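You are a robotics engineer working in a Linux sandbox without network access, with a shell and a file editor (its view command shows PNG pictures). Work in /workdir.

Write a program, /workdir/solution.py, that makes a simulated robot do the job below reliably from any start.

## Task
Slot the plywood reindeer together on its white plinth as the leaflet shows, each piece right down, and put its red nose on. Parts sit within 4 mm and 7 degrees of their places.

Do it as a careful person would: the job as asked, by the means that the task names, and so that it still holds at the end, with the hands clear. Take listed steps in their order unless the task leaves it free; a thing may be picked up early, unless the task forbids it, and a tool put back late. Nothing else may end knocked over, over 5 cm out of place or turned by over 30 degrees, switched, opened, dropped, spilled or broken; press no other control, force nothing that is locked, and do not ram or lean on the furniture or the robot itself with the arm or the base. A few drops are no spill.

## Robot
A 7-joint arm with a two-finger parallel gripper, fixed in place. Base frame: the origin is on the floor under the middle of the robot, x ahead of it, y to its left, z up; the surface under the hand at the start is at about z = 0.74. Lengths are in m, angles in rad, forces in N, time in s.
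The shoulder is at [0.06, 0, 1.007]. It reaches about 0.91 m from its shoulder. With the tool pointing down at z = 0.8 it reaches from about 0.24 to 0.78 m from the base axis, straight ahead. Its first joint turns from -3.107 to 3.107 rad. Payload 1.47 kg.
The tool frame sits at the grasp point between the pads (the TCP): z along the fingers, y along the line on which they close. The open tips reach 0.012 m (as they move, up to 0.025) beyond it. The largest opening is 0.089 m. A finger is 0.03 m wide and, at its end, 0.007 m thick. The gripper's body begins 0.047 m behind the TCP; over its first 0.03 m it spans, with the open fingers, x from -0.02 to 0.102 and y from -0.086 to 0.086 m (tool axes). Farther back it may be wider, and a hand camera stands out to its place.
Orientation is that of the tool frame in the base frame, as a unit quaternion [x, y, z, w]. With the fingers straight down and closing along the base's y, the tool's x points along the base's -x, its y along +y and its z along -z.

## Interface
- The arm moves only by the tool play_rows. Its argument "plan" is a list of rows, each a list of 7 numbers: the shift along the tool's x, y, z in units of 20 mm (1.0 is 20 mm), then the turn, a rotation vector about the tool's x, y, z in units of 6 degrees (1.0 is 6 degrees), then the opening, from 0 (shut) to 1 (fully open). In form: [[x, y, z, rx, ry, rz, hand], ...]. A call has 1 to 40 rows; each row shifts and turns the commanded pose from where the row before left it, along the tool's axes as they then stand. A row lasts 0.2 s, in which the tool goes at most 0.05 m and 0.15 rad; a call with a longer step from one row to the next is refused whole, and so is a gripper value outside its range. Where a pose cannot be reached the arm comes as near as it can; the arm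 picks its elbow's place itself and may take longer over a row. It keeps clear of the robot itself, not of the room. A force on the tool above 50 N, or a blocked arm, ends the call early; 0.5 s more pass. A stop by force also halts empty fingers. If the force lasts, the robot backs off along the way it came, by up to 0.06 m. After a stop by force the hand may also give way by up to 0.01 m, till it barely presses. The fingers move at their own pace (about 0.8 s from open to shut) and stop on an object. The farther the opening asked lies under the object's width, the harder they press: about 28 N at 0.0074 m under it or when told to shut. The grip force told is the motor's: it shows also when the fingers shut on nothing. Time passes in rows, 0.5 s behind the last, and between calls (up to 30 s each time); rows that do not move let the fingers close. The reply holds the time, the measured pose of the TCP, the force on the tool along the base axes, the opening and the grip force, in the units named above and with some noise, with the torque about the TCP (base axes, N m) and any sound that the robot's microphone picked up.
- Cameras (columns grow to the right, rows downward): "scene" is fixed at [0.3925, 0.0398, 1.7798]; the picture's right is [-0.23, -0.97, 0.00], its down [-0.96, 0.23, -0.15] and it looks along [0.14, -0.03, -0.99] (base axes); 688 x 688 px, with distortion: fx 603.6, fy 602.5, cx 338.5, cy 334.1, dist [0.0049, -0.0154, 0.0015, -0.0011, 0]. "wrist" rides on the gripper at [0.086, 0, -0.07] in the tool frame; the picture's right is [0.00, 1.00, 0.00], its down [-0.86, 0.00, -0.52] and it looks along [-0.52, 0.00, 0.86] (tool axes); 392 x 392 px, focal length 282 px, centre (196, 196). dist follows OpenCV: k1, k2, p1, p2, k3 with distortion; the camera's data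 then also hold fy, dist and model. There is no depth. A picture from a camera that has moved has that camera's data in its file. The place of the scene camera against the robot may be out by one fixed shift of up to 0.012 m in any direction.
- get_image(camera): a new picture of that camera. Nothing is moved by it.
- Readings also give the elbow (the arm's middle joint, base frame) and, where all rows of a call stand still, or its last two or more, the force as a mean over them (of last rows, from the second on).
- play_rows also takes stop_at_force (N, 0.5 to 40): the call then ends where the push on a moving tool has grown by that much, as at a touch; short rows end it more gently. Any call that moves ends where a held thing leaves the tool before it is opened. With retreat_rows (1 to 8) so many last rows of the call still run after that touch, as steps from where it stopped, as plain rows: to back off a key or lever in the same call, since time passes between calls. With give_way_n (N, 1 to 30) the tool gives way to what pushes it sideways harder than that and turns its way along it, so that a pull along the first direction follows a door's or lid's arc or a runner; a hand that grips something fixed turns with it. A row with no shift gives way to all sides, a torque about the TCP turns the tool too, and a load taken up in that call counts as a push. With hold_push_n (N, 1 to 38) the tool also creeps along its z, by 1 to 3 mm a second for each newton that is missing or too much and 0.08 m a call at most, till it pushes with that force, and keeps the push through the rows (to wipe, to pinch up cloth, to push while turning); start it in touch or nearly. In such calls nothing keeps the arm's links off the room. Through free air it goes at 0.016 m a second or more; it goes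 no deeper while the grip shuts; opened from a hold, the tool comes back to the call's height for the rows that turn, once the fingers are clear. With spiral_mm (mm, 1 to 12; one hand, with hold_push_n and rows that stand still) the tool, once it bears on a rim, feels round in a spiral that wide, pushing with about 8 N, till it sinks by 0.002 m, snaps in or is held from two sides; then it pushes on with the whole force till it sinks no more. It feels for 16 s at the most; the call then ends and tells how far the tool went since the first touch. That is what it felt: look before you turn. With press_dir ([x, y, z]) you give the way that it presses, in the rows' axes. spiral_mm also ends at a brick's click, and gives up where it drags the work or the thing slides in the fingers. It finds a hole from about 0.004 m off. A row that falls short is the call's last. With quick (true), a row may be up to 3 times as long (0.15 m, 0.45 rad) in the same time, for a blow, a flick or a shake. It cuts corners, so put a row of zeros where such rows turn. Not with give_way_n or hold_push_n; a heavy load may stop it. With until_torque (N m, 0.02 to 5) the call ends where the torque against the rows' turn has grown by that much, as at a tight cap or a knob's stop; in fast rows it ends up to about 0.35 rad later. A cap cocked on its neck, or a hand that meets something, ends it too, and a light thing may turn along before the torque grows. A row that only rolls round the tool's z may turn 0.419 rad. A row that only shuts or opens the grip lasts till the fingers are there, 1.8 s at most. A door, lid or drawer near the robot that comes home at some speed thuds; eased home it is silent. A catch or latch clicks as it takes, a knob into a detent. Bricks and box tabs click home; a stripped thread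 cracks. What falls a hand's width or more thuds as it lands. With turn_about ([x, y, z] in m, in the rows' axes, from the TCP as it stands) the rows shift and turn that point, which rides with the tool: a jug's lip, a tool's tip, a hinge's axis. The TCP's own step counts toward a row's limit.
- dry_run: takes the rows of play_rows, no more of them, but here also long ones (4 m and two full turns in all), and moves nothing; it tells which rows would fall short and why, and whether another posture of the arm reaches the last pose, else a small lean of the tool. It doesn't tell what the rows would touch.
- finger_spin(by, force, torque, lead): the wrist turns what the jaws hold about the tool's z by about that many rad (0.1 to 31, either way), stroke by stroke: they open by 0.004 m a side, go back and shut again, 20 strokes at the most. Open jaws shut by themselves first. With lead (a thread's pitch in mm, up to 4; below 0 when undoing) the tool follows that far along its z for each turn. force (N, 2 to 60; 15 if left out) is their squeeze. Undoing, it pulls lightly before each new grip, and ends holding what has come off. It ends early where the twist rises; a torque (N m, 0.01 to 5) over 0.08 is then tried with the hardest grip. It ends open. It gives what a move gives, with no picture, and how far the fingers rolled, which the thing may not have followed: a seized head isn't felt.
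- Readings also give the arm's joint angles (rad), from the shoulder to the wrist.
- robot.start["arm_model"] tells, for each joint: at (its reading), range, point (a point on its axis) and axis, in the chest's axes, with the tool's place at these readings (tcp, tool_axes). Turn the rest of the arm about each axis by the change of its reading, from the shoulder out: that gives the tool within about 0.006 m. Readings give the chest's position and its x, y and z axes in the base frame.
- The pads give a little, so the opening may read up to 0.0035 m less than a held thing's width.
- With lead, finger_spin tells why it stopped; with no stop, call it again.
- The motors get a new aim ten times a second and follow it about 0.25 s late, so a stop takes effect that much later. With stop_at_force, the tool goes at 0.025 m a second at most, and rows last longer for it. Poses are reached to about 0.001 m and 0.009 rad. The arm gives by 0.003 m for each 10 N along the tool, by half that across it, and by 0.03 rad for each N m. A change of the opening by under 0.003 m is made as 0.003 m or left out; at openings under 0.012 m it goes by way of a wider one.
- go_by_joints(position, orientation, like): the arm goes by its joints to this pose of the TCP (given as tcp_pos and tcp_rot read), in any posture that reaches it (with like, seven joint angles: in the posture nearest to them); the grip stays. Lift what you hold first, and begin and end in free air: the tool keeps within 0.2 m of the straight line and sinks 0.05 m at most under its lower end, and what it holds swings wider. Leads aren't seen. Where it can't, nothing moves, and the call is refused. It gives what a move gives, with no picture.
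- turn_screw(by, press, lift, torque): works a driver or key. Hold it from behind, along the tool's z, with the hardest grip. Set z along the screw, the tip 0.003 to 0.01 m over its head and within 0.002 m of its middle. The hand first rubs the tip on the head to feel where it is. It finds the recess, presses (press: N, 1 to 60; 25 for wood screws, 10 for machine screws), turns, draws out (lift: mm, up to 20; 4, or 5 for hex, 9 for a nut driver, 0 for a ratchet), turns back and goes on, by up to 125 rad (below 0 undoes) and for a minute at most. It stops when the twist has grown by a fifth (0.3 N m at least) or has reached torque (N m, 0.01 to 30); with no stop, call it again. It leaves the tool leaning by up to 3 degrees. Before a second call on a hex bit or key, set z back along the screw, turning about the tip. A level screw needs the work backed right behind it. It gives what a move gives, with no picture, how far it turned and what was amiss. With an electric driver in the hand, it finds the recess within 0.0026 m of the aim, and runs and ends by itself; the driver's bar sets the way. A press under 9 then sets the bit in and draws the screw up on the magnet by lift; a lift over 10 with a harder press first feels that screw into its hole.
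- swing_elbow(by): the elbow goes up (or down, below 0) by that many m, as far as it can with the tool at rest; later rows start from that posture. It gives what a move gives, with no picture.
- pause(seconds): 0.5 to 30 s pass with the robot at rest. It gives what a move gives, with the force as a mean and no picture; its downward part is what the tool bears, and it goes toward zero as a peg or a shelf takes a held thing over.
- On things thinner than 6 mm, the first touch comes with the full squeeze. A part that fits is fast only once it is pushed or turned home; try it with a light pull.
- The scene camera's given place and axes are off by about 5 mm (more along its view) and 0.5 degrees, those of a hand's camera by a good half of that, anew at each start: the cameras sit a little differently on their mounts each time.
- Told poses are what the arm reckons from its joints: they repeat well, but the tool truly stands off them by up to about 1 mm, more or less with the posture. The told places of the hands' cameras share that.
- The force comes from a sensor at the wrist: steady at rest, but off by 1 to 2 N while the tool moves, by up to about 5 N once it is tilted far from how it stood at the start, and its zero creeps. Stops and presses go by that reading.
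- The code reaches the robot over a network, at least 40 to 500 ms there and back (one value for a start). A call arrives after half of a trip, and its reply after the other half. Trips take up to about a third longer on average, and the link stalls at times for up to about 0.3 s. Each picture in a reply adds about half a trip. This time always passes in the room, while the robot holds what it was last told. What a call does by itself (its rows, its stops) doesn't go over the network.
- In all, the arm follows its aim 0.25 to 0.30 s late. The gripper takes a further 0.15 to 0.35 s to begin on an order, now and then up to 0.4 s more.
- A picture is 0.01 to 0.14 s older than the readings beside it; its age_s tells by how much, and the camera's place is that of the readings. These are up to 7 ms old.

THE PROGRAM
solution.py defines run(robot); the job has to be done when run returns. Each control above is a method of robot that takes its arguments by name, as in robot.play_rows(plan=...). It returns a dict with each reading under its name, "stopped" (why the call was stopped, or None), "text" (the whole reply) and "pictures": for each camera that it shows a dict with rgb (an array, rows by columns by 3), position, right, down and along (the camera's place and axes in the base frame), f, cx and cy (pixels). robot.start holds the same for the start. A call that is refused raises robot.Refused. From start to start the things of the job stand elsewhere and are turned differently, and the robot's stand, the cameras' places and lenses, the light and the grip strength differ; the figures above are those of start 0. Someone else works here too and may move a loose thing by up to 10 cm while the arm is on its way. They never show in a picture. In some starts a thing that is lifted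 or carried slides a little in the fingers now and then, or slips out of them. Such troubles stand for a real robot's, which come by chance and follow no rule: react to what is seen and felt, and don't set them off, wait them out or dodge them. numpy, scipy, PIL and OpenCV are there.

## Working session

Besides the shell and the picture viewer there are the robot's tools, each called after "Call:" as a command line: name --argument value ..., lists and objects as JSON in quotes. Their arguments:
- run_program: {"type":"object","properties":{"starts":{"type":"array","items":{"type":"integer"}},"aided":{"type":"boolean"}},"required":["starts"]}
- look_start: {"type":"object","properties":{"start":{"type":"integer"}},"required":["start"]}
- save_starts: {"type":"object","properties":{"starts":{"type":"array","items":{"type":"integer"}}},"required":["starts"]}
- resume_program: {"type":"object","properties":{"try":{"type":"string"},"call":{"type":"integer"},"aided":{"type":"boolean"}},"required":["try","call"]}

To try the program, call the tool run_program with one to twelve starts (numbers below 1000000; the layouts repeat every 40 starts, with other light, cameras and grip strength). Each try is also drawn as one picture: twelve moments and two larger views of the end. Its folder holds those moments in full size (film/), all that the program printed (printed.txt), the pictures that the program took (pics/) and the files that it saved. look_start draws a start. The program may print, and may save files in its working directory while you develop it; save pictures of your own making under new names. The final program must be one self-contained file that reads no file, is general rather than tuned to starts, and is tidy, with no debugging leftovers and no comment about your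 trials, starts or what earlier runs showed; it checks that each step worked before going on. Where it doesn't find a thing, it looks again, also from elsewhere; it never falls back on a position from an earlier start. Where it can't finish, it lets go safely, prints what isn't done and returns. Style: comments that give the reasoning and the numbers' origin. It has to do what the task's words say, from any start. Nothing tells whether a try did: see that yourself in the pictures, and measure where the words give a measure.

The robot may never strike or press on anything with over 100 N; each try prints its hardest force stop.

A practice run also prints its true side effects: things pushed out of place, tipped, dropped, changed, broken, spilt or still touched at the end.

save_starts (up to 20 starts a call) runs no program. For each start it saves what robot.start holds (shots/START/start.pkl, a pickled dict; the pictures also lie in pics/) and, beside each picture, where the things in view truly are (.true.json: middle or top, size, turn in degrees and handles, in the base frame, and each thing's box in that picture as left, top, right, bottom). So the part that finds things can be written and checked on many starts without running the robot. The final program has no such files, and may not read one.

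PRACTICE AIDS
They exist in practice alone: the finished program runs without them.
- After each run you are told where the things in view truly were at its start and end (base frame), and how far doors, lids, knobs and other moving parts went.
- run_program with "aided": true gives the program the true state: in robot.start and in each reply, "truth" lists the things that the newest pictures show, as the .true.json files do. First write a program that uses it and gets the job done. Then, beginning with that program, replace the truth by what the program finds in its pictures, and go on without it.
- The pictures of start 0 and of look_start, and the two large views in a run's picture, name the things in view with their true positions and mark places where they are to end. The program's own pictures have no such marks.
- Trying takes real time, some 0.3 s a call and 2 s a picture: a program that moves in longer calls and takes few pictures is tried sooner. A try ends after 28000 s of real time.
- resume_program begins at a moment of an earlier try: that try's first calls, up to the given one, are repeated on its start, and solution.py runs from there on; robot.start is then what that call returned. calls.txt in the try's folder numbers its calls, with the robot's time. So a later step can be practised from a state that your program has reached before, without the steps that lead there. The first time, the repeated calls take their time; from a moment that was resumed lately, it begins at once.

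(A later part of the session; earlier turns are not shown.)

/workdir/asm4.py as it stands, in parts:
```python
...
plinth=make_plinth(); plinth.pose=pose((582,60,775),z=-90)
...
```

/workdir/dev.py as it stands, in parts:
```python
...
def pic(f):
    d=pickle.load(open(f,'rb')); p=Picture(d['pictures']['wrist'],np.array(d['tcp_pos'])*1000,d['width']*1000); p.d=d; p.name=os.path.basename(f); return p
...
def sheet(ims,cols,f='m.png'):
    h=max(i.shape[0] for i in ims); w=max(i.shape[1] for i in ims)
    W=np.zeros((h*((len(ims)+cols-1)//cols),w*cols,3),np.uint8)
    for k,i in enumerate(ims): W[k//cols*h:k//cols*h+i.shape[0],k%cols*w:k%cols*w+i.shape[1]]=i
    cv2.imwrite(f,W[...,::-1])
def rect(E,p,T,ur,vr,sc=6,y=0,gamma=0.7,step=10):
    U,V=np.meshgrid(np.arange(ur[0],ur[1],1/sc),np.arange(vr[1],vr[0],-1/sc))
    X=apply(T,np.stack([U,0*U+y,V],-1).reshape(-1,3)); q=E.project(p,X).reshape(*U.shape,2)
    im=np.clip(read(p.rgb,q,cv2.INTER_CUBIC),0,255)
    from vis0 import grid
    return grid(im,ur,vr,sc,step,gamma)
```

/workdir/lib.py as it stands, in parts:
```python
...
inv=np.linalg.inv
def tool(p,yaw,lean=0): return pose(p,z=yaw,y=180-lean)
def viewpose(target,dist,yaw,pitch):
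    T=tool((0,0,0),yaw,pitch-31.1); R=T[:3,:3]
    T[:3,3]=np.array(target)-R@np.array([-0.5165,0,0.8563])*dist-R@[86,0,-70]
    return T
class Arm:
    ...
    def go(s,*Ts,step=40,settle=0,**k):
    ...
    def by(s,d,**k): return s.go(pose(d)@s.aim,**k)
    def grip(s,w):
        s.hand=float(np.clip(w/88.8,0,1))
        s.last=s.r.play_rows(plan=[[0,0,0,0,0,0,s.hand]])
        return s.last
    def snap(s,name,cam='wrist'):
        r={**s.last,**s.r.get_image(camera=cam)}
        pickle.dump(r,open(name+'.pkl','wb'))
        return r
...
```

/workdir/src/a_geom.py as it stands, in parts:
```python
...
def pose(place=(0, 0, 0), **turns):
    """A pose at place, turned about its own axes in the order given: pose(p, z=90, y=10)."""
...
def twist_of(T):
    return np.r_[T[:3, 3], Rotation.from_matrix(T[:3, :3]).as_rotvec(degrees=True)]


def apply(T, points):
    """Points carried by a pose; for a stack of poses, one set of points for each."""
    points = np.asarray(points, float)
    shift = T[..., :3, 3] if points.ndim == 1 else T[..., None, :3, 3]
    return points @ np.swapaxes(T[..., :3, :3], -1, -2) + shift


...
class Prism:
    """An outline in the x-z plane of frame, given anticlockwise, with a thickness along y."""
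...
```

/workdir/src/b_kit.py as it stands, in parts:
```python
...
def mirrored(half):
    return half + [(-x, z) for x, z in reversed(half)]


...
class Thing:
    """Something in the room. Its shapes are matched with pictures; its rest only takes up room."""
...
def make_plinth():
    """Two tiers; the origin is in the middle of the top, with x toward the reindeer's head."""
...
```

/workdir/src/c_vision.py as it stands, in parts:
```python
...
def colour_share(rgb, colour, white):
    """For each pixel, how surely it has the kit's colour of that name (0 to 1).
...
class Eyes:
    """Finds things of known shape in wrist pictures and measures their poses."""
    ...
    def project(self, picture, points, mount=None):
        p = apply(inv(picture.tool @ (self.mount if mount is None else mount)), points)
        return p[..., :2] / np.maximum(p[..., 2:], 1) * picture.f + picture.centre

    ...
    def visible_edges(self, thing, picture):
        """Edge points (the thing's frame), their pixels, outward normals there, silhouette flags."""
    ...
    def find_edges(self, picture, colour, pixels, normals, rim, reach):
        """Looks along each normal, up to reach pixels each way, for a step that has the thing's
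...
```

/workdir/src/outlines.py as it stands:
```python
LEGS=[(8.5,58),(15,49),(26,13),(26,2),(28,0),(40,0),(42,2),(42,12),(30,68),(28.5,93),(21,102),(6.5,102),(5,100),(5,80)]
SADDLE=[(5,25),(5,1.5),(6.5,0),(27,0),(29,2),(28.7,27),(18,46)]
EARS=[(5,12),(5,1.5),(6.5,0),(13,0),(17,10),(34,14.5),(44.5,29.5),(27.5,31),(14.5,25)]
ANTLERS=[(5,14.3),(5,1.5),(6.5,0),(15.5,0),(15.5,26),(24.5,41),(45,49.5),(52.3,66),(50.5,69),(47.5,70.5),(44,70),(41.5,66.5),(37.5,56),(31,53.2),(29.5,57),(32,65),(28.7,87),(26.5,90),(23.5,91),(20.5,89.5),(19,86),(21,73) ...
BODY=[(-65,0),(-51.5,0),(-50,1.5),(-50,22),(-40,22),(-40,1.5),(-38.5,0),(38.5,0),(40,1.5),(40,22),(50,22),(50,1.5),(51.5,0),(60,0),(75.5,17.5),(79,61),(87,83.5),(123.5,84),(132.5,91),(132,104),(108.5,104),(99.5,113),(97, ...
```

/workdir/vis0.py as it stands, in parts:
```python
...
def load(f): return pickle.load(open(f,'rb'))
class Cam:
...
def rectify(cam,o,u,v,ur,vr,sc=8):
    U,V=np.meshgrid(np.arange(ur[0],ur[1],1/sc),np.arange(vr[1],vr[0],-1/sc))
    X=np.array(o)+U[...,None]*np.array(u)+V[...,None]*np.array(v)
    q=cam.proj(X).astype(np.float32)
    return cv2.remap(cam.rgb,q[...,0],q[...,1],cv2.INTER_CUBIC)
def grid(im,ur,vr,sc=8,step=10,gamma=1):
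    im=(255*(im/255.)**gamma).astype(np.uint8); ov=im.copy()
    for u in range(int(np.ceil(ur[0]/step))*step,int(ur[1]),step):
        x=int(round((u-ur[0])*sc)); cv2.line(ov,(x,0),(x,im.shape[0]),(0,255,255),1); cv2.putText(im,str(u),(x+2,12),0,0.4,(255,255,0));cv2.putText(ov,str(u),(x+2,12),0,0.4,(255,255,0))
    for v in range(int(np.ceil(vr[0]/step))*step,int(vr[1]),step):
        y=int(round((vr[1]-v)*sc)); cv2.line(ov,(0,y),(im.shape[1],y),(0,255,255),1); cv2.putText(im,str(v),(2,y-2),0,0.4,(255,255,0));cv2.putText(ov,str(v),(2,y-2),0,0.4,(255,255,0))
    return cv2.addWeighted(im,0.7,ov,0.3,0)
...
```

View /workdir/m.png

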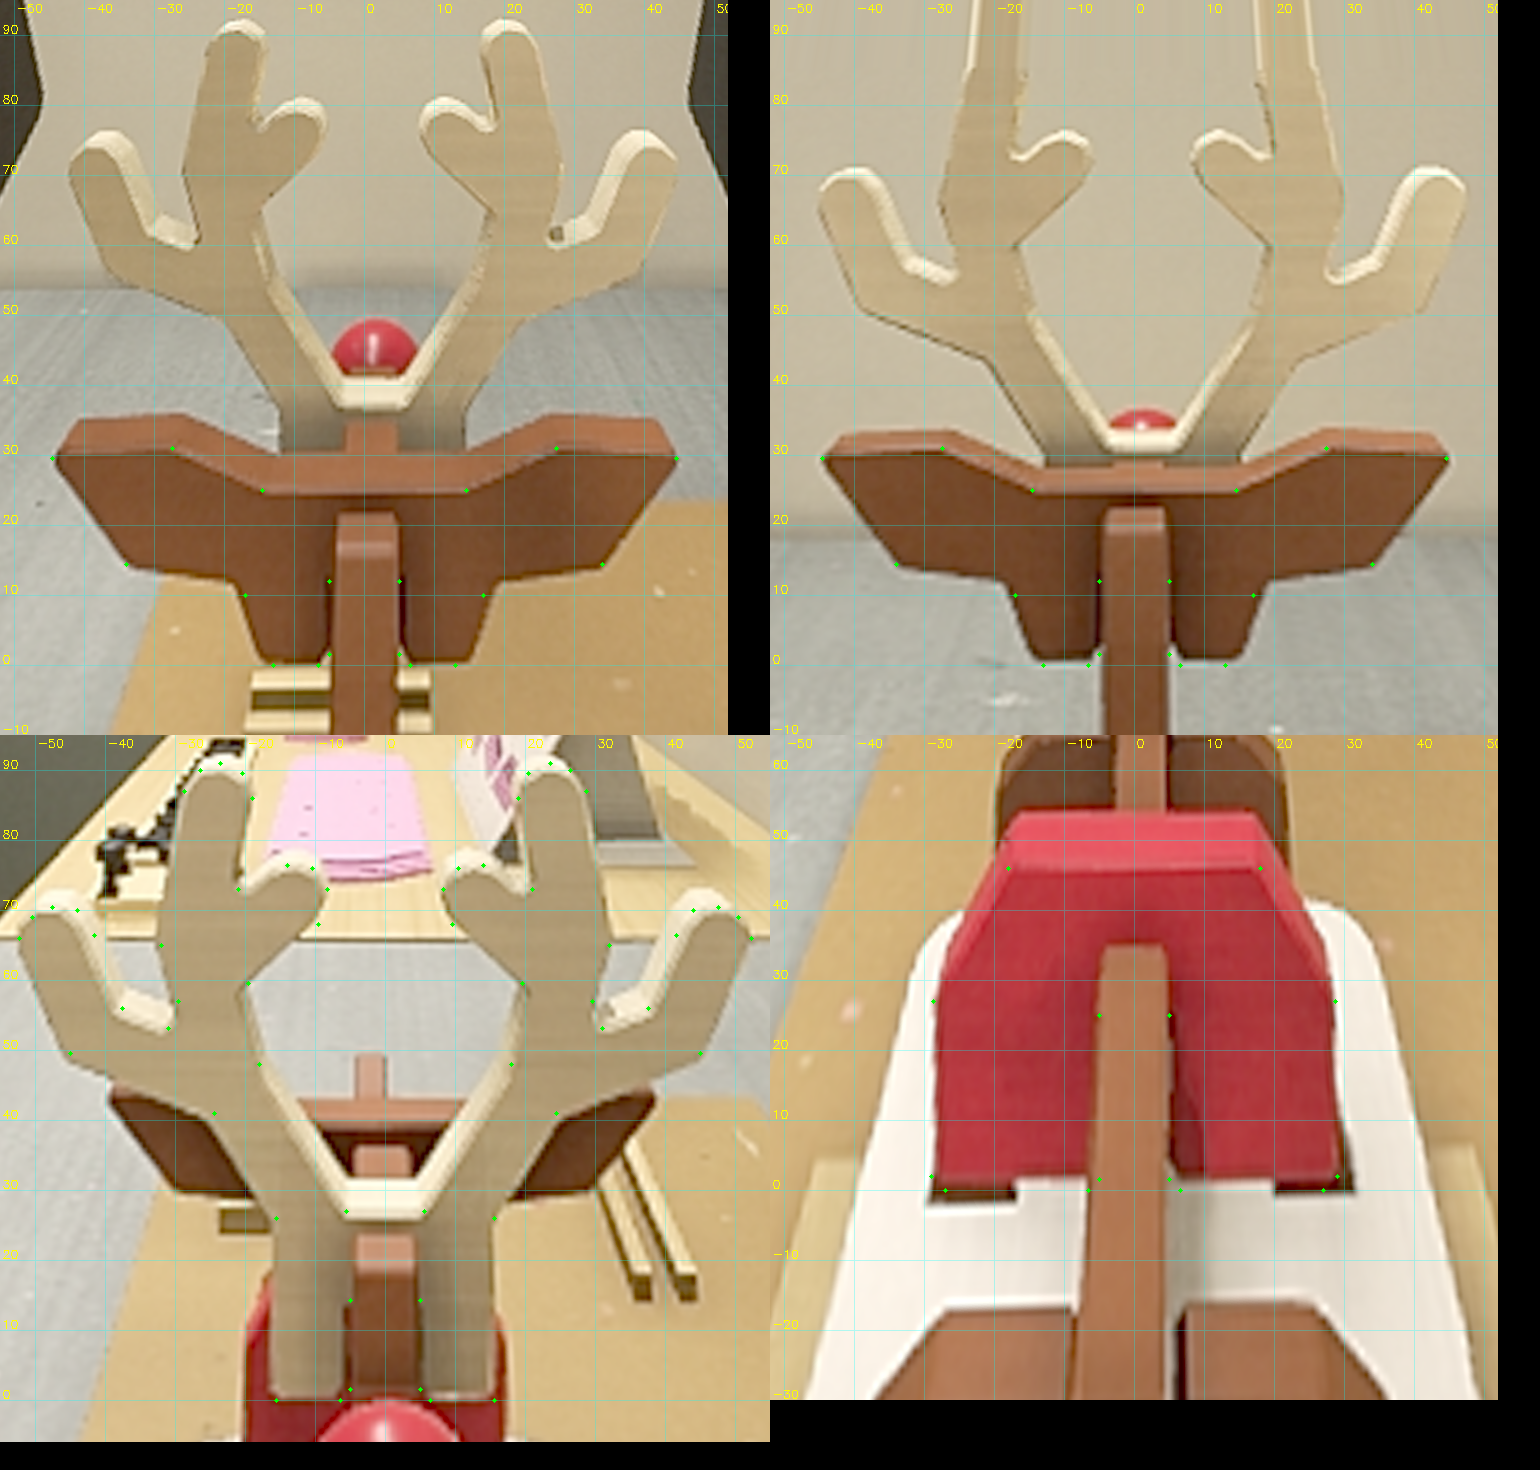

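```bash
cd /workdir && cat > refine.py <<'E'
from dev import *
import copy
O={'legs':[(8.5,58),(15,49),(26,13),(26,2.5),(27.5,0),(40.5,0),(42,2.5),(42,12),(30,68),(28.5,93),(21,102),(7,102),(5,99.5),(5,80)],
'saddle':[(5,25),(5,2.5),(7,0),(28.5,0),(28.7,27),(18,45.5)],
'ears':[(5,12),(5,2.5),(7,0),(15,0),(18.7,12),(34,14),(44.5,29.5),(27.5,31),(14.5,25)],
'antlers':[(5,14.3),(5,2.5),(7,0),(15.5,0),(15.5,26),(24.5,41),(45,49),(52.3,65),(51,68.5),(47.5,70.2),(44,69.5),(42,67),(37.5,56),(31,53.2),(29.5,57),(32,65),(28.7,87),(26.5,90),(23.5,91),(20.5,89.5),(19,86),(20.5,72),(15,76),(11,76),(8.5,73),(9.5,68.5),(19.5,59.5),(18,48),(5.5,26.5)],
'body':[(-65,0),(-52,0),(-50,2.5),(-50,22),(-40,22),(-40,2.5),(-38,0),(38,0),(40,2.5),(40,22),(50,22),(50,2.5),(52,0),(60,0),(75.5,17.5),(79,61),(87,83.5),(123.5,84),(132.5,91),(132,104),(108.5,104),(99.5,113),(97,126),(91,126),(89,123.5),(89,114),(79,114),(79,123.5),(77,126),(67,126),(65,123.5),(65,116),(55,116),(55,123.5),(53,126),(44.7,126),(41,108),(38.3,70),(28.3,56),(-1,56),(-3,53.5),(-3,44),(-13,44),(-13,53.5),(-15,56),(-58.5,56),(-73,69.5),(-87.5,74.5),(-86,60.5),(-77.3,47.5),(-79,14)]}
O={k:np.array(v,float) for k,v in O.items()}; O0=copy.deepcopy(O)
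col={'legs':'brown','saddle':'red','ears':'brown','antlers':'cream','body':'brown'}
par={'thick':9.0,'bevel':0.5}
def shape(k): 
    o=[tuple(p) for p in O[k]]; return Prism(o if k=='body' else mirrored(o),par['thick'],bevel=par['bevel'])
Z=pose(z=90); scenes=[]
def scene(calfiles,py,groups):
    pl=make_plinth(); pl.pose=pose((582,py,775),z=-90); E=Eyes([pl])
    E.fit([pl],[pic(f) for f in calfiles],[5,5,5,.1,.1,2],(8,4,2,2),calibrate=True); print('mount',twist_of(inv(MOUNT)@E.mount),twist_of(pl.pose))
    P=pl.pose; B=P@pose((0,0,46))
    seat={'l1':('legs',P@pose((45,0,-12))@Z),'l2':('legs',P@pose((-45,0,-12))@Z),'body':('body',B),'sad':('saddle',B@pose((-8,0,21.5))@Z),'ears':('ears',B@pose((60,0,104))@Z),'ant':('antlers',B@pose((84,0,101))@Z)}
    X=lambda x,y,z=0:pose((582+x,py+y,749),z=z)
    rack={'l1':('legs',X(-15,265)),'l2':('legs',X(-15,325)),'body':('body',X(115,274.5,-90)),'sad':('saddle',X(-15,-255)),'ears':('ears',X(-15,-320)),'ant':('antlers',X(-15,-190))}
    for where,names,files in groups:
        e=Eyes([]); e.mount=E.mount
        for n in names.split():
            k,T=(seat if where=='seat' else rack)[n]; t=Thing(k,col[k],[shape(k)]); t.pose=T; t.tag=n; e.things.append(t)
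        pieces=list(e.things)
        if where=='seat':
            p=make_plinth(); p.pose=P; e.things.insert(0,p)
            if 'ant' in names: n=Thing('nose','red',[NOSE]); n.pose=B@pose((122.5,0,104)); e.things.append(n)
        else:
            for t in pieces:
                L,H={'legs':(42,16),'body':(65,16)}.get(t.name,(30,12)); r=Thing('rail',None,[],[box((-L,L),(5,12.5),(0,H)),box((-L,L),(-5,-12.5),(0,H))]); r.pose=t.pose; e.things.append(r)
        scenes.append((e,pieces,[pic(f) for f in files],where))
R='runs/017_start4/'; f=lambda R,s:[R+n+'.pkl' for n in s.split()]
scene([R+f'cal{i}.pkl' for i in range(7)],60,[('seat','l1 l2 body sad ears ant',f(R,'front0 front1 front2 front3 nose0 nose1 side0 back0 back1 back2 head0')),('rack','l1 l2 body',f(R,'rackL0 rackL1 rackL2 rackB0 rackB1')),('rack','sad ears ant',f(R,'rackS0 rackS1 rackS2 saddle_pre'))])
scene([f'runs/006_start0/cal{i}.pkl' for i in range(13)],10,[('seat','l1 l2',f('runs/012_start0/','legs0 legs1 legs2 legs3')),('seat','l1 l2 body',f('runs/013_start0/','bodyon0 bodyon1 bodyon2 head0 head1 head2')),('rack','sad ears ant',f('runs/006_start0/','ant ant2 ear sad')),('rack','l1 l2 body',f('runs/006_start0/','legA legA2'))])
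for it in range(7):
    rows={k:[] for k in O}
    for e,pieces,ps,where in scenes:
        for t in pieces: t.shapes=t.solids=[shape(t.name)]
        G=[t for t in e.things if t.shapes]
        if it==0: e.fit(G,ps,[2,2,1,.2,.2,1])
        for t in G: e.fit([t],ps,[2,2,2,2,2,2],(4,2) if it==0 else (2,))
        for p in ps:  # each picture's own error of the arm
            keep=[t.pose for t in G]; e.fit(G,[p],[.5,.5,.5,.15,.15,.15],(2,)); M=G[0].pose@inv(keep[0])
            for t,k in zip(G,keep): t.pose=k
            p.tool=inv(M)@p.tool; p.fingers.pose=p.tool
        for t in pieces:
            S=t.shapes[0]; n=len(S.corners)
            for p in ps:
                pts,px,nm,rim=e.visible_edges(t,p)
                if not len(pts): continue
                off,tr=e.find_edges(p,t.colour,px,nm,rim,2.5)
                J=np.stack([dot(e.project(p,apply(t.pose,pts+0.1*a))-px,nm)/0.1 for a in np.eye(3)],1)
                g=pts[:,None,::2]-S.corners; s=np.clip(dot(g,S.sides)/dot(S.sides,S.sides),0,1); i=norm(g-s[...,None]*S.sides,axis=2).argmin(1); s=s[np.arange(len(i)),i]
                A=np.zeros((len(i),n,2)); r=np.arange(len(i)); A[r,i]+=(1-s)[:,None]*J[:,::2]; A[r,(i+1)%n]+=s[:,None]*J[:,::2]
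                if t.name!='body': A=A[:,:n//2]+A[:,n//2:][:,::-1]*[-1,1]
                rows[t.name].append((A.reshape(len(i),-1),off,tr,rim,J[:,1]*np.sign(pts[:,1])*(abs(pts[:,1])>3.2)))
    for k in O:
        A,off,tr,rim,jy=map(np.concatenate,zip(*rows[k])); d=np.zeros(A.shape[1])
        for _ in range(5):
            w=tr/(1+((off-A@d)/0.6)**2)**2; d=np.linalg.solve(A.T@(w[:,None]*A)+np.eye(len(d))*3,A.T@(w*off)-3*(O[k]-O0[k]).ravel())
        O[k]+=d.reshape(-1,2); res=off-A@d
        if it in(0,6): print(k,len(off),'rms',np.sqrt((w*res**2).sum()/w.sum()).round(3),'half-thickness change',((w*jy*res*rim).sum()/(w*jy*jy*rim).sum()).round(3),'crease',((w*jy*res*~rim).sum()/(w*jy*jy*~rim).sum()).round(3))
for k in O: print(k,O[k].round(1).tolist())
for e,pieces,ps,where in scenes:
    for t in pieces:
        print(where,t.tag,twist_of(inv(e.things[0].pose)@t.pose@(inv(Z) if t.name!='body' else np.eye(4))) if where=='seat' else twist_of(t.pose))
pickle.dump((O,[(e.mount,[(t.name,t.pose) for t in e.things]) for e,*_ in scenes]),open('refined.pkl','wb'))
e,pieces,ps,_=scenes[4]; body=pieces[2]
def ro(e,t,p,ur,vr,sc):
    y=4.5*np.sign(apply(inv(t.pose),e.eye(p))[1]); im=rect(e,p,t.pose,ur,vr,sc,y,0.55)
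    o=t.shapes[0].corners; q=np.c_[(o[:,0]-ur[0])*sc,(vr[1]-o[:,1])*sc]
    for a in q: cv2.circle(im,tuple(np.round(a).astype(int)),2,(0,255,0),-1)
    return im
e2,p2,ps2,_=scenes[3]
sheet([ro(e,body,ps[0],(-95,140),(-10,132),6),np.hstack([ro(e2,p2[0],q,(-50,50),(-5,110),4.5) for q in ps2[1:4]])],1)
E
python3 refine.py
```

```text
mount [ 3.53  1.92 -3.39  0.08 -0.18  0.31] [581.88  59.16 774.05  -0.04  -0.04 -90.09]
mount [ 1.38 -0.97  0.72 -0.03 -0.01 -0.11] [582.05  10.19 774.88   0.02  -0.07 -89.96]
legs 11184 rms 0.215 half-thickness change -0.045 crease 0.066
saddle 2144 rms 0.245 half-thickness change 0.029 crease 0.219
ears 2570 rms 0.255 half-thickness change 0.012 crease 0.159
antlers 6900 rms 0.304 half-thickness change -0.013 crease -0.019
body 7729 rms 0.233 half-thickness change -0.013 crease 0.15
legs 11224 rms 0.193 half-thickness change -0.047 crease 0.087
saddle 2103 rms 0.226 half-thickness change 0.013 crease 0.222
ears 2617 rms 0.234 half-thickness change 0.02 crease 0.101
antlers 7050 rms 0.248 half-thickness change -0.018 crease 0.034
body 7781 rms 0.211 half-thickness change -0.015 crease 0.17
legs [[8.3, 57.0], [15.1, 49.1], [26.9, 13.5], [25.8, 2.5], [27.5, 0.0], [40.5, 0.0], [41.9, 2.5], [42.2, 12.1], [29.8, 69.2], [28.6, 92.2], [20.9, 101.9], [6.4, 102.1], [5.1, 99.5], [5.0, 80.0]]
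saddle [[5.1, 24.5], [4.8, 2.6], [7.0, 0.5], [28.7, 0.8], [28.7, 26.1], [17.9, 45.7]]
ears [[5.0, 12.1], [5.0, 2.5], [6.9, -0.0], [14.9, 0.2], [18.9, 11.5], [34.1, 13.6], [45.1, 29.5], [28.0, 31.2], [14.4, 25.0]]
antlers [[5.0, 13.9], [5.0, 2.5], [7.0, -0.0], [15.7, 0.4], [15.9, 26.3], [24.8, 40.5], [45.3, 48.6], [52.5, 65.1], [51.4, 69.3], [47.7, 70.8], [44.3, 69.4], [42.8, 66.6], [38.2, 55.7], [31.0, 52.9], [29.6, 56.9], [32.9, 65.3], [28.7, 86.9], [26.7, 90.0], [23.4, 90.7], [20.4, 89.3], [19.0, 86.0], [21.1, 71.9], [15.0, 76.4], [10.6, 76.5], [8.0, 72.8], [9.4, 68.6], [19.8, 59.4], [18.4, 47.6], [5.3, 27.0]]
body [[-65.2, -0.0], [-52.0, 0.1], [-50.0, 2.5], [-50.0, 22.1], [-39.9, 22.1], [-39.9, 2.5], [-38.0, 0.6], [38.0, 0.9], [40.0, 2.5], [39.9, 22.1], [50.1, 22.1], [50.2, 2.6], [52.1, 0.5], [60.5, -0.0], [75.6, 16.9], [79.2, 60.9], [87.2, 83.2], [123.2, 83.6], [132.9, 91.4], [132.2, 104.4], [108.1, 104.3], [99.6, 112.6], [96.6, 126.2], [90.8, 126.3], [87.9, 124.3], [88.7, 114.0], [78.8, 114.1], [78.3, 123.6], [76.4, 126.2], [66.8, 126.1], [64.1, 123.9], [64.8, 115.9], [54.9, 116.0], [54.3, 123.9], [52.6, 126.3], [45.7, 125.2], [41.8, 108.0], [37.6, 70.5], [27.7, 56.5], [-2.2, 56.7], [-3.0, 53.5], [-2.9, 44.0], [-13.2, 44.1], [-13.5, 53.8], [-15.3, 56.2], [-58.9, 56.0], [-73.0, 69.3], [-87.6, 74.4], [-87.3, 59.9], [-77.6, 46.8], [-79.5, 13.7]]
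seat l1 [ 44.95  -0.2  -12.32  -0.14   0.05   0.06]
seat l2 [-44.89  -0.19 -12.04  -0.12   0.     0.14]
seat body [ 0.11 -0.12 46.19 -0.17  0.58  0.38]
seat sad [-7.44 -0.09 67.08 -0.15 -0.    0.75]
seat ears [ 61.19   0.45 149.69  -0.11  -3.45   0.22]
seat ant [ 84.18   0.61 146.87  -0.2    0.03   0.61]
rack l1 [567.5  323.91 747.7   -0.06  -0.05  -0.16]
rack l2 [567.72 383.9  747.74  -0.04   0.02  -0.32]
rack body [696.95 333.36 748.32   0.11   0.47 -90.13]
rack sad [ 566.48 -196.29  748.43   -0.54    0.05    0.33]
rack ears [ 566.75 -261.19  748.31   -1.19    0.14   -0.17]
rack ant [ 566.45 -130.94  748.22    0.03    0.08   -0.03]
seat l1 [ 44.99   0.34 -11.96   0.3   -0.01  -0.14]
seat l2 [-45.42  -0.03 -11.91   0.29   0.01   0.06]
seat l1 [ 44.59   0.06 -12.3    0.36   0.3    0.36]
seat l2 [-45.33   0.16 -12.09   0.4   -0.05   0.06]
seat body [-0.31 -0.17 46.25  0.33  0.5  -0.28]
rack sad [ 567.23 -246.13  749.13   -2.28   -0.08   -0.12]
rack ears [ 567.22 -309.29  748.84    1.29   -0.02    0.05]
rack ant [ 567.17 -179.58  749.11    0.1    -0.05   -0.  ]
rack l1 [566.87 272.07 749.36  -1.85   0.05   0.13]
rack l2 [566.67 335.69 749.1    0.92   0.18   0.22]
rack body [695.31 283.24 750.56   0.43  -0.14 -90.45]
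```

View /workdir/m.png

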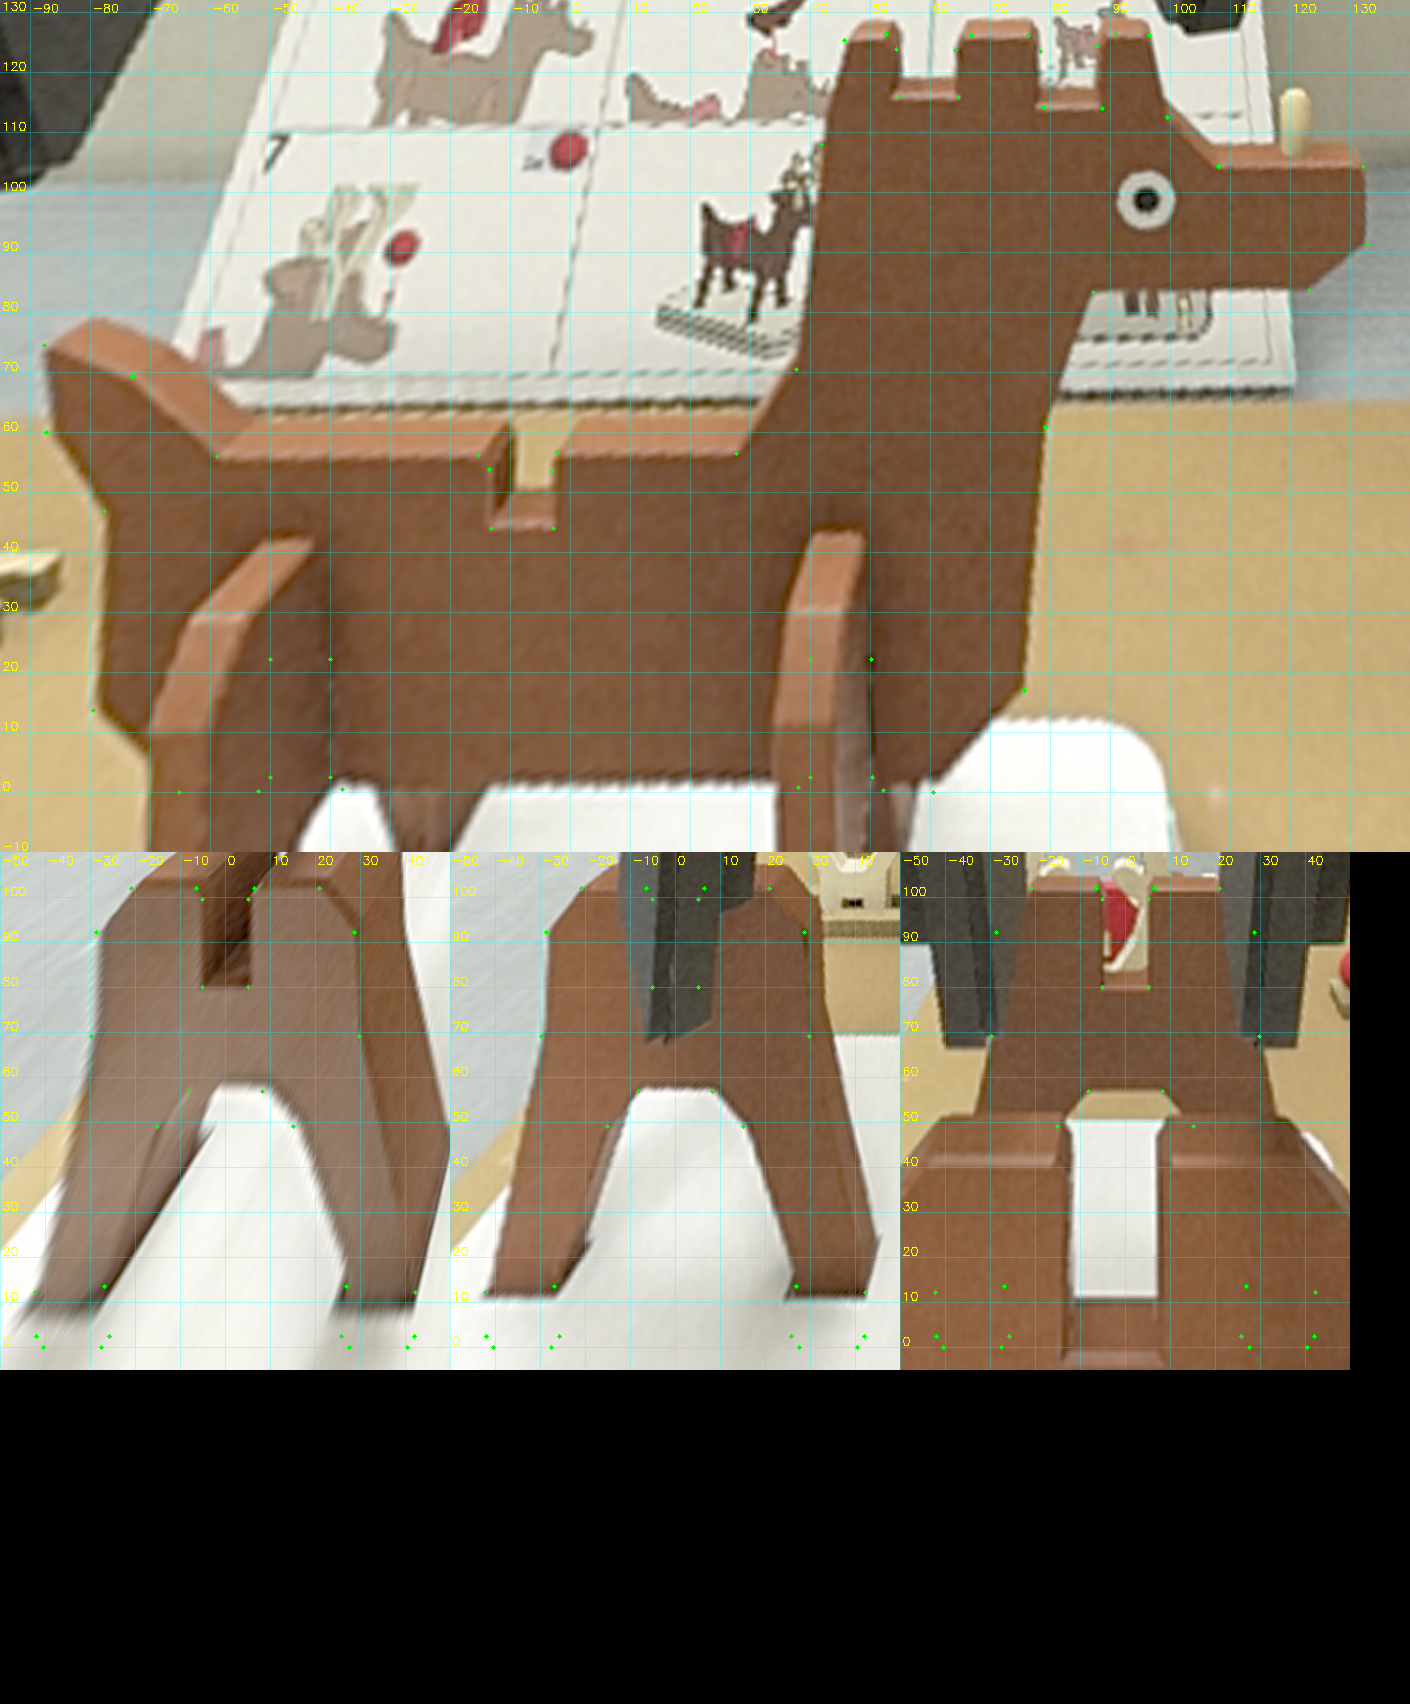

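```bash
cd /workdir && python3 - <<'E'
import pickle,numpy as np
O,_=pickle.load(open('refined.pkl','rb'))
b=O['body']; a=np.radians(0.52); b2=np.c_[b[:,0]+a*b[:,1],b[:,1]-a*b[:,0]]+[0,0.2]
print(b2.round(1).tolist())
E
cat > t10.py <<'E'
from asm4 import *
ims=[]
P=plinth.pose; O=pose((581.9,59.2,748.2))
for n,z,ur,vr,sc in [('emptyL0',16,(-70,140),(200,350),3.6),('emptyS0',12,(-60,130),(-345,-170),3.6),('emptyS2',12,(-60,130),(-345,-170),3.6),('emptyL1',16,(-70,140),(200,350),3.6)]:
    ims.append(rect(E,pic(R+n+'.pkl'),O@pose((0,0,z),x=-90),ur,vr,sc,0,0.7))
sheet(ims,2)
E
python3 t10.py >/dev/null
```

```text
[[-65.2, 0.7], [-52.0, 0.8], [-50.0, 3.2], [-49.8, 22.8], [-39.7, 22.7], [-39.9, 3.1], [-38.0, 1.1], [38.0, 0.7], [40.0, 2.3], [40.1, 21.9], [50.3, 21.8], [50.3, 2.3], [52.1, 0.2], [60.5, -0.4], [75.8, 16.5], [79.8, 60.4], [87.9, 82.6], [123.9, 82.7], [133.7, 90.4], [133.2, 103.4], [109.0, 103.5], [100.6, 111.9], [97.7, 125.5], [92.0, 125.7], [89.0, 123.7], [89.7, 113.4], [79.9, 113.6], [79.4, 123.1], [77.6, 125.7], [68.0, 125.7], [65.2, 123.5], [65.8, 115.5], [55.9, 115.7], [55.4, 123.6], [53.8, 126.0], [46.8, 125.0], [42.8, 107.9], [38.3, 70.4], [28.2, 56.4], [-1.7, 56.9], [-2.5, 53.7], [-2.5, 44.3], [-12.8, 44.4], [-13.0, 54.1], [-14.8, 56.5], [-58.4, 56.8], [-72.4, 70.1], [-86.9, 75.4], [-86.7, 60.9], [-77.2, 47.7], [-79.4, 14.6]]
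```

View /workdir/m.png

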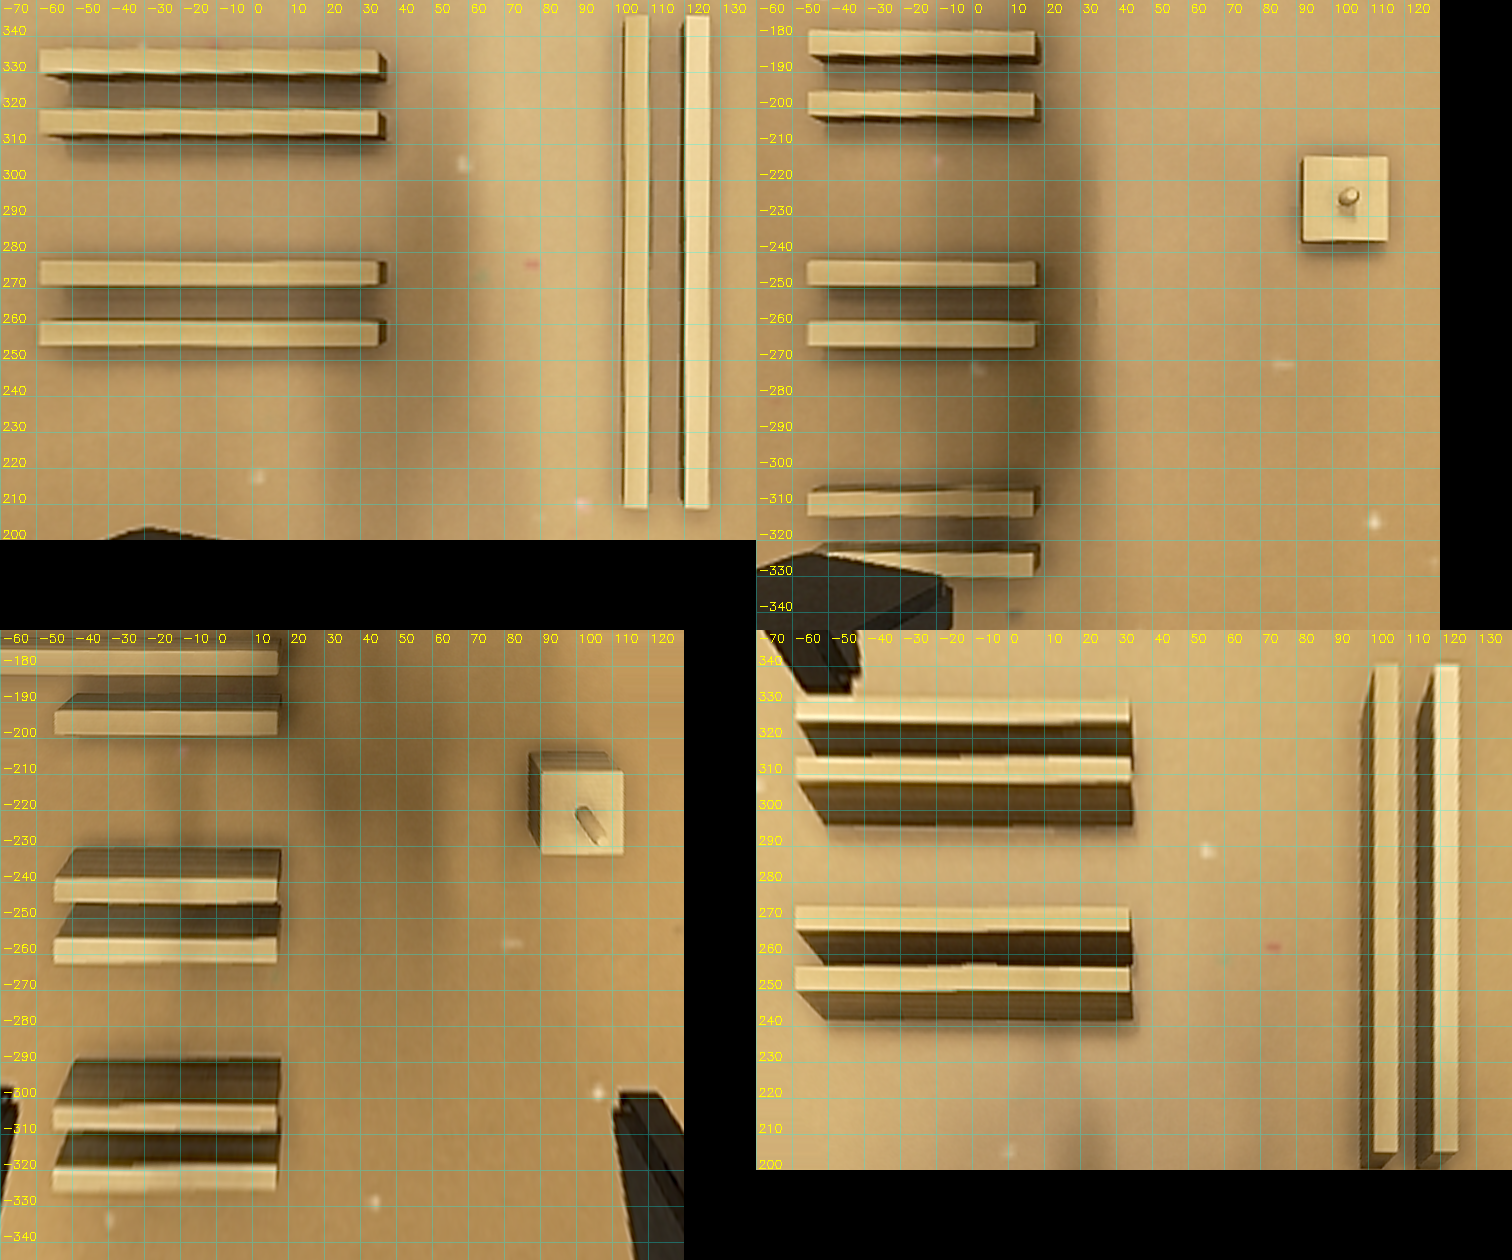

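```bash
cd /workdir && cat > t10.py <<'E'
from asm4 import *
import vis0
ims=[]
O=pose((581.9,59.2,748.2))
for n in ('cal0','cal6'): ims.append(rect(E,pic(R+n+'.pkl'),O@pose((0,0,8),x=-90),(-90,90),(-130,130),2.6,0,0.7,20))
for s in (11,3):
    d=pickle.load(open(f'shots/{s}/start.pkl','rb')); c=vis0.Cam(d['pictures']['scene'])
    ims.append(vis0.grid(vis0.rectify(c,(0,0,740),(1,0,0),(0,1,0),(150,1150),(-750,750),0.45),(150,1150),(-750,750),0.45,100))
sheet(ims,4)
E
python3 t10.py >/dev/null; grep -n "" runs/015_start4/calls.txt | sed -n '112,136p' | cut -c1-110
```

```text
112:112 148.5 s play_rows
113:113 148.6 s get_image
114:114 150.7 s play_rows
115:115 154.4 s play_rows
116:116 154.4 s get_image
117:117 155.9 s play_rows
118:118 157.2 s play_rows
119:119 157.3 s get_image
120:120 158.4 s play_rows
121:121 158.5 s get_image
122:122 161.1 s play_rows
123:123 161.2 s get_image
124:124 163.5 s play_rows
125:125 163.6 s get_image
126:126 164.5 s play_rows
127:127 164.6 s get_image
128:128 166.2 s play_rows
129:129 168.3 s play_rows
130:130 169.6 s play_rows
131:131 171.0 s play_rows
132:132 171.1 s get_image
133:133 172.2 s play_rows
134:134 172.2 s get_image
```

View /workdir/m.png

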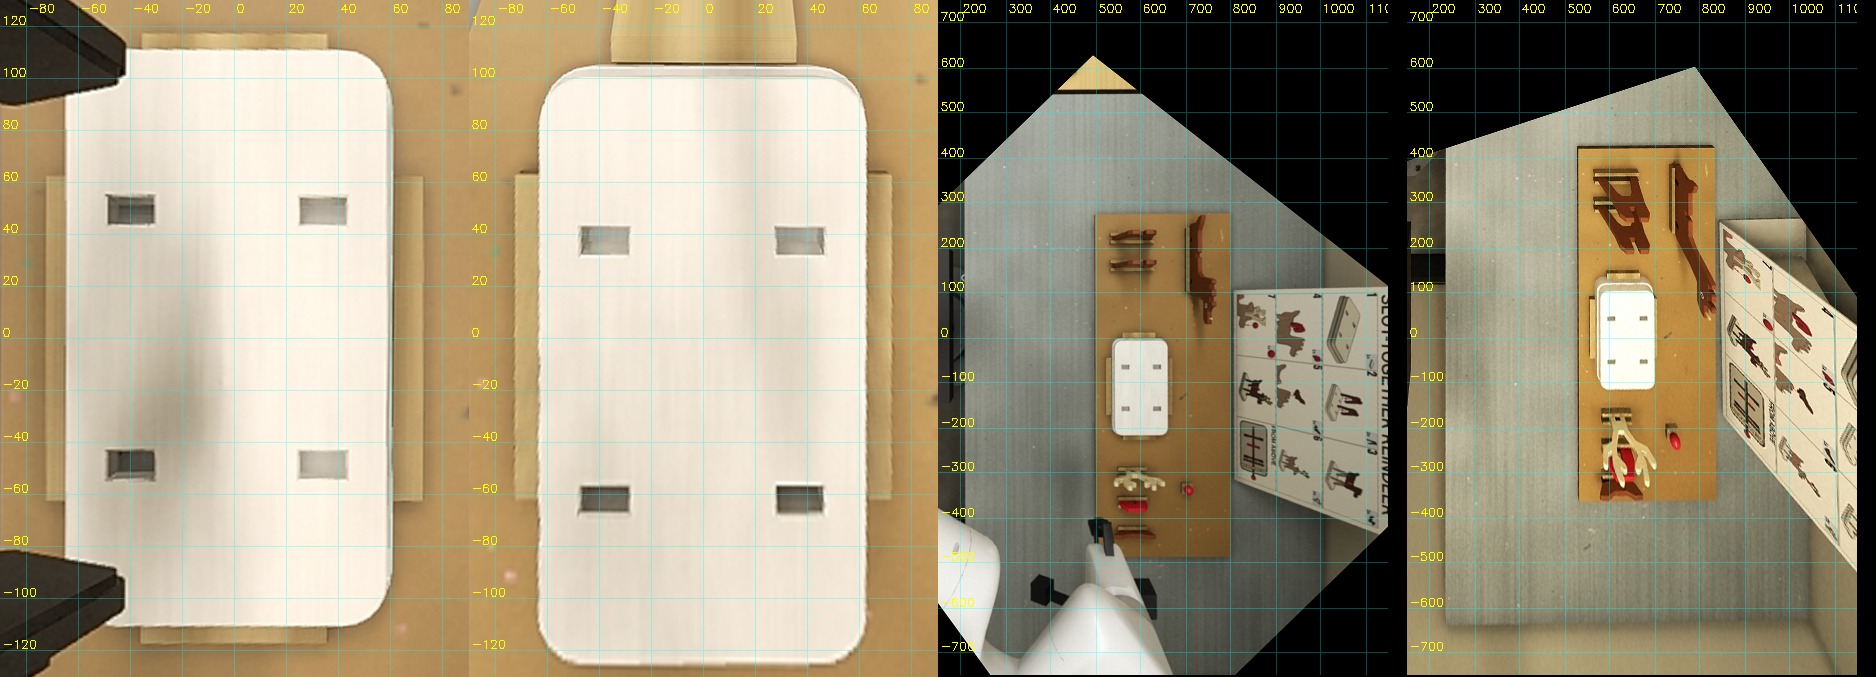

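```bash
cd /workdir && cat > ex4.py <<'E'
def run(robot):
    a=Arm(robot); a.hand=0
    log=open('log.txt','w')
    def say(*x): print(*x,file=log,flush=True)
    def nose(cam='wrist',name=None):
        r=a.snap(name) if name else robot.get_image(camera=cam)
        t=r['truth']; t=t['things'] if isinstance(t,dict) else t
        c=[x for x in t if 'nose' in x['name']]
        return (np.array(c[0]['centre'])*1000,c[0]['yaw'],c[0]['tilt']) if c else None
    def watch(tag,n=6):
        for i in range(n):
            r=nose(); say(tag,a.last['t'],r); a.last=robot.pause(seconds=2)
        return r
    C=pose((0,0,-15.5))  # ball centre is 15.5 mm beyond the TCP
    at=lambda p,yaw,lean: tool(p,yaw,lean)@C
    a.by((0,0,40),step=10)
    a.go(at((640,-330,830),90,0),at((420,-200,830),90,0))
    spot=np.array([420,-100,750.5])
    for lean in (-25,-40,-55):
        a.go(at(spot+[0,0,40],90,lean),step=30); a.go(at(spot+[0,0,-3],90,lean),step=3,stop_at_force=2); say('down',lean,a.T[:3,3],a.last['stopped'],nose(name=f'held{-lean}'))
        a.grip(40); a.by((0,0,30),step=15)
        r=watch(f'lean{lean}',4 if lean>-50 else 10)
        p=r[0].copy(); p[2]=750.5
        if r[2]>10: break
        a.go(at(p+[0,0,30],90,0)); a.go(at(p+[0,0,2],90,0),step=10,settle=1); a.grip(0); a.by((0,0,30),step=15)
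    a.hand=1
    for i,(d,yaw,pitch) in enumerate([(130,180,30),(130,130,40),(130,90,30),(130,230,40),(130,270,40),(200,180,0)]):
        T=viewpose(p,d,yaw,pitch); a.go(pose((0,0,15))@T,settle=2); say('view',i,nose(name=f'ball{i}'))
E
cat lib.py ex4.py > solution.py
```

```text
(no output)
```

Call:
resume_program --try "runs/015_start4" --call 118 --aided true

```text
start 4: the program ran to its end; ended at 224 s after 44 calls; force stops 0; side effects: none; picture: runs/018_start4/film.png
truly, at the start (base frame, m): pair of reindeer legs middle [0.567, 0.385, 0.8], turned -90.0 degrees; pair of reindeer legs middle [0.567, 0.325, 0.8], turned -90.0 degrees; reindeer body middle [0.697, 0.312, 0.812], turned -90.0 degrees; reindeer saddle middle [0.567, -0.195, 0.772], turned -90.0 degrees; reindeer ears middle [0.567, -0.26, 0.764], turned -90.0 degrees; reindeer antlers middle [0.567, -0.13, 0.794], turned -90.0 degrees; reindeer nose middle [0.687, -0.165, 0.766], turned -90.0 degrees; reindeer plinth middle [0.582, 0.06, 0.762], turned -90.0 degrees; reindeer work board middle [0.637, 0.06, 0.752], turned -90.0 degrees; reindeer leaflet middle [0.896, 0.049, 0.873], turned -90.0 degrees
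truly, at the end (base frame, m): pair of reindeer legs middle [0.582, 0.106, 0.814], turned -90.0 degrees; pair of reindeer legs middle [0.582, 0.016, 0.814], turned -90.0 degrees; reindeer body middle [0.582, 0.038, 0.884], turned -90.0 degrees; reindeer saddle middle [0.582, 0.068, 0.865], turned -91.0 degrees; reindeer ears middle [0.581, 0.001, 0.94], turned -90.0 degrees; reindeer antlers middle [0.582, -0.024, 0.967], turned -90.0 degrees; reindeer nose middle [0.418, -0.1, 0.75], turned -114.0 degrees; reindeer plinth middle [0.582, 0.06, 0.762], turned -90.0 degrees; reindeer work board middle [0.637, 0.06, 0.752], turned -90.0 degrees
```

```bash
cd /workdir && cat runs/018_start4/log.txt; python3 - <<'E'
from dev import *
ims=[]
for i in range(6):
    p=pic(f'runs/018_start4/ball{i}.pkl'); s=colour_share(p.rgb,'red',[0,.07]); y,x=np.nonzero(s>.5); x,y=int(np.median(x)),int(np.median(y))
    ims.append(cv2.resize(cv2.getRectSubPix(p.rgb,(64,64),(x,y)),None,fx=6,fy=6,interpolation=cv2.INTER_CUBIC).clip(0,255).astype(np.uint8))
p=pic('runs/014_start0/nose_lost.pkl'); ims.append(cv2.resize(cv2.getRectSubPix(p.rgb,(64,64),(291,73)),None,fx=6,fy=6,interpolation=cv2.INTER_CUBIC).clip(0,255).astype(np.uint8))
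ims.append(pic('runs/018_start4/held25.pkl').rgb[4:388,4:388].astype(np.uint8))
sheet(ims,4)
E
```

```text
down -25 [420.9 -92.4 769.1] stopped in row 14: the force on the tool changed by as much as was asked; the commanded pose now lies on the row's line, as far along as the tool got (array([ 421., -100.,  756.]), -91.0, 25)
lean-25 169.1 (array([ 422., -106.,  749.]), -90.0, 0)
lean-25 171.8 (array([ 422., -106.,  749.]), -90.0, 0)
lean-25 174.5 (array([ 422., -106.,  749.]), -90.0, 0)
lean-25 177.2 (array([ 422., -106.,  749.]), -90.0, 0)
down -40 [420.9 -89.4 768.5] stopped in row 14: the force on the tool changed by as much as was asked; the commanded pose now lies on the row's line, as far along as the tool got (array([ 421., -102.,  755.]), -91.0, 40)
lean-40 193.1 (array([ 418., -100.,  750.]), -114.0, 56)
lean-40 195.8 (array([ 418., -100.,  750.]), -114.0, 56)
lean-40 198.6 (array([ 418., -100.,  750.]), -114.0, 56)
lean-40 201.3 (array([ 418., -100.,  750.]), -114.0, 56)
view 0 (array([ 418., -100.,  750.]), -114.0, 56)
view 1 (array([ 418., -100.,  750.]), -114.0, 56)
view 2 (array([ 418., -100.,  750.]), -114.0, 56)
view 3 (array([ 418., -100.,  750.]), -114.0, 56)
view 4 (array([ 418., -100.,  750.]), -114.0, 56)
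view 5 (array([ 418., -100.,  750.]), -114.0, 56)
```

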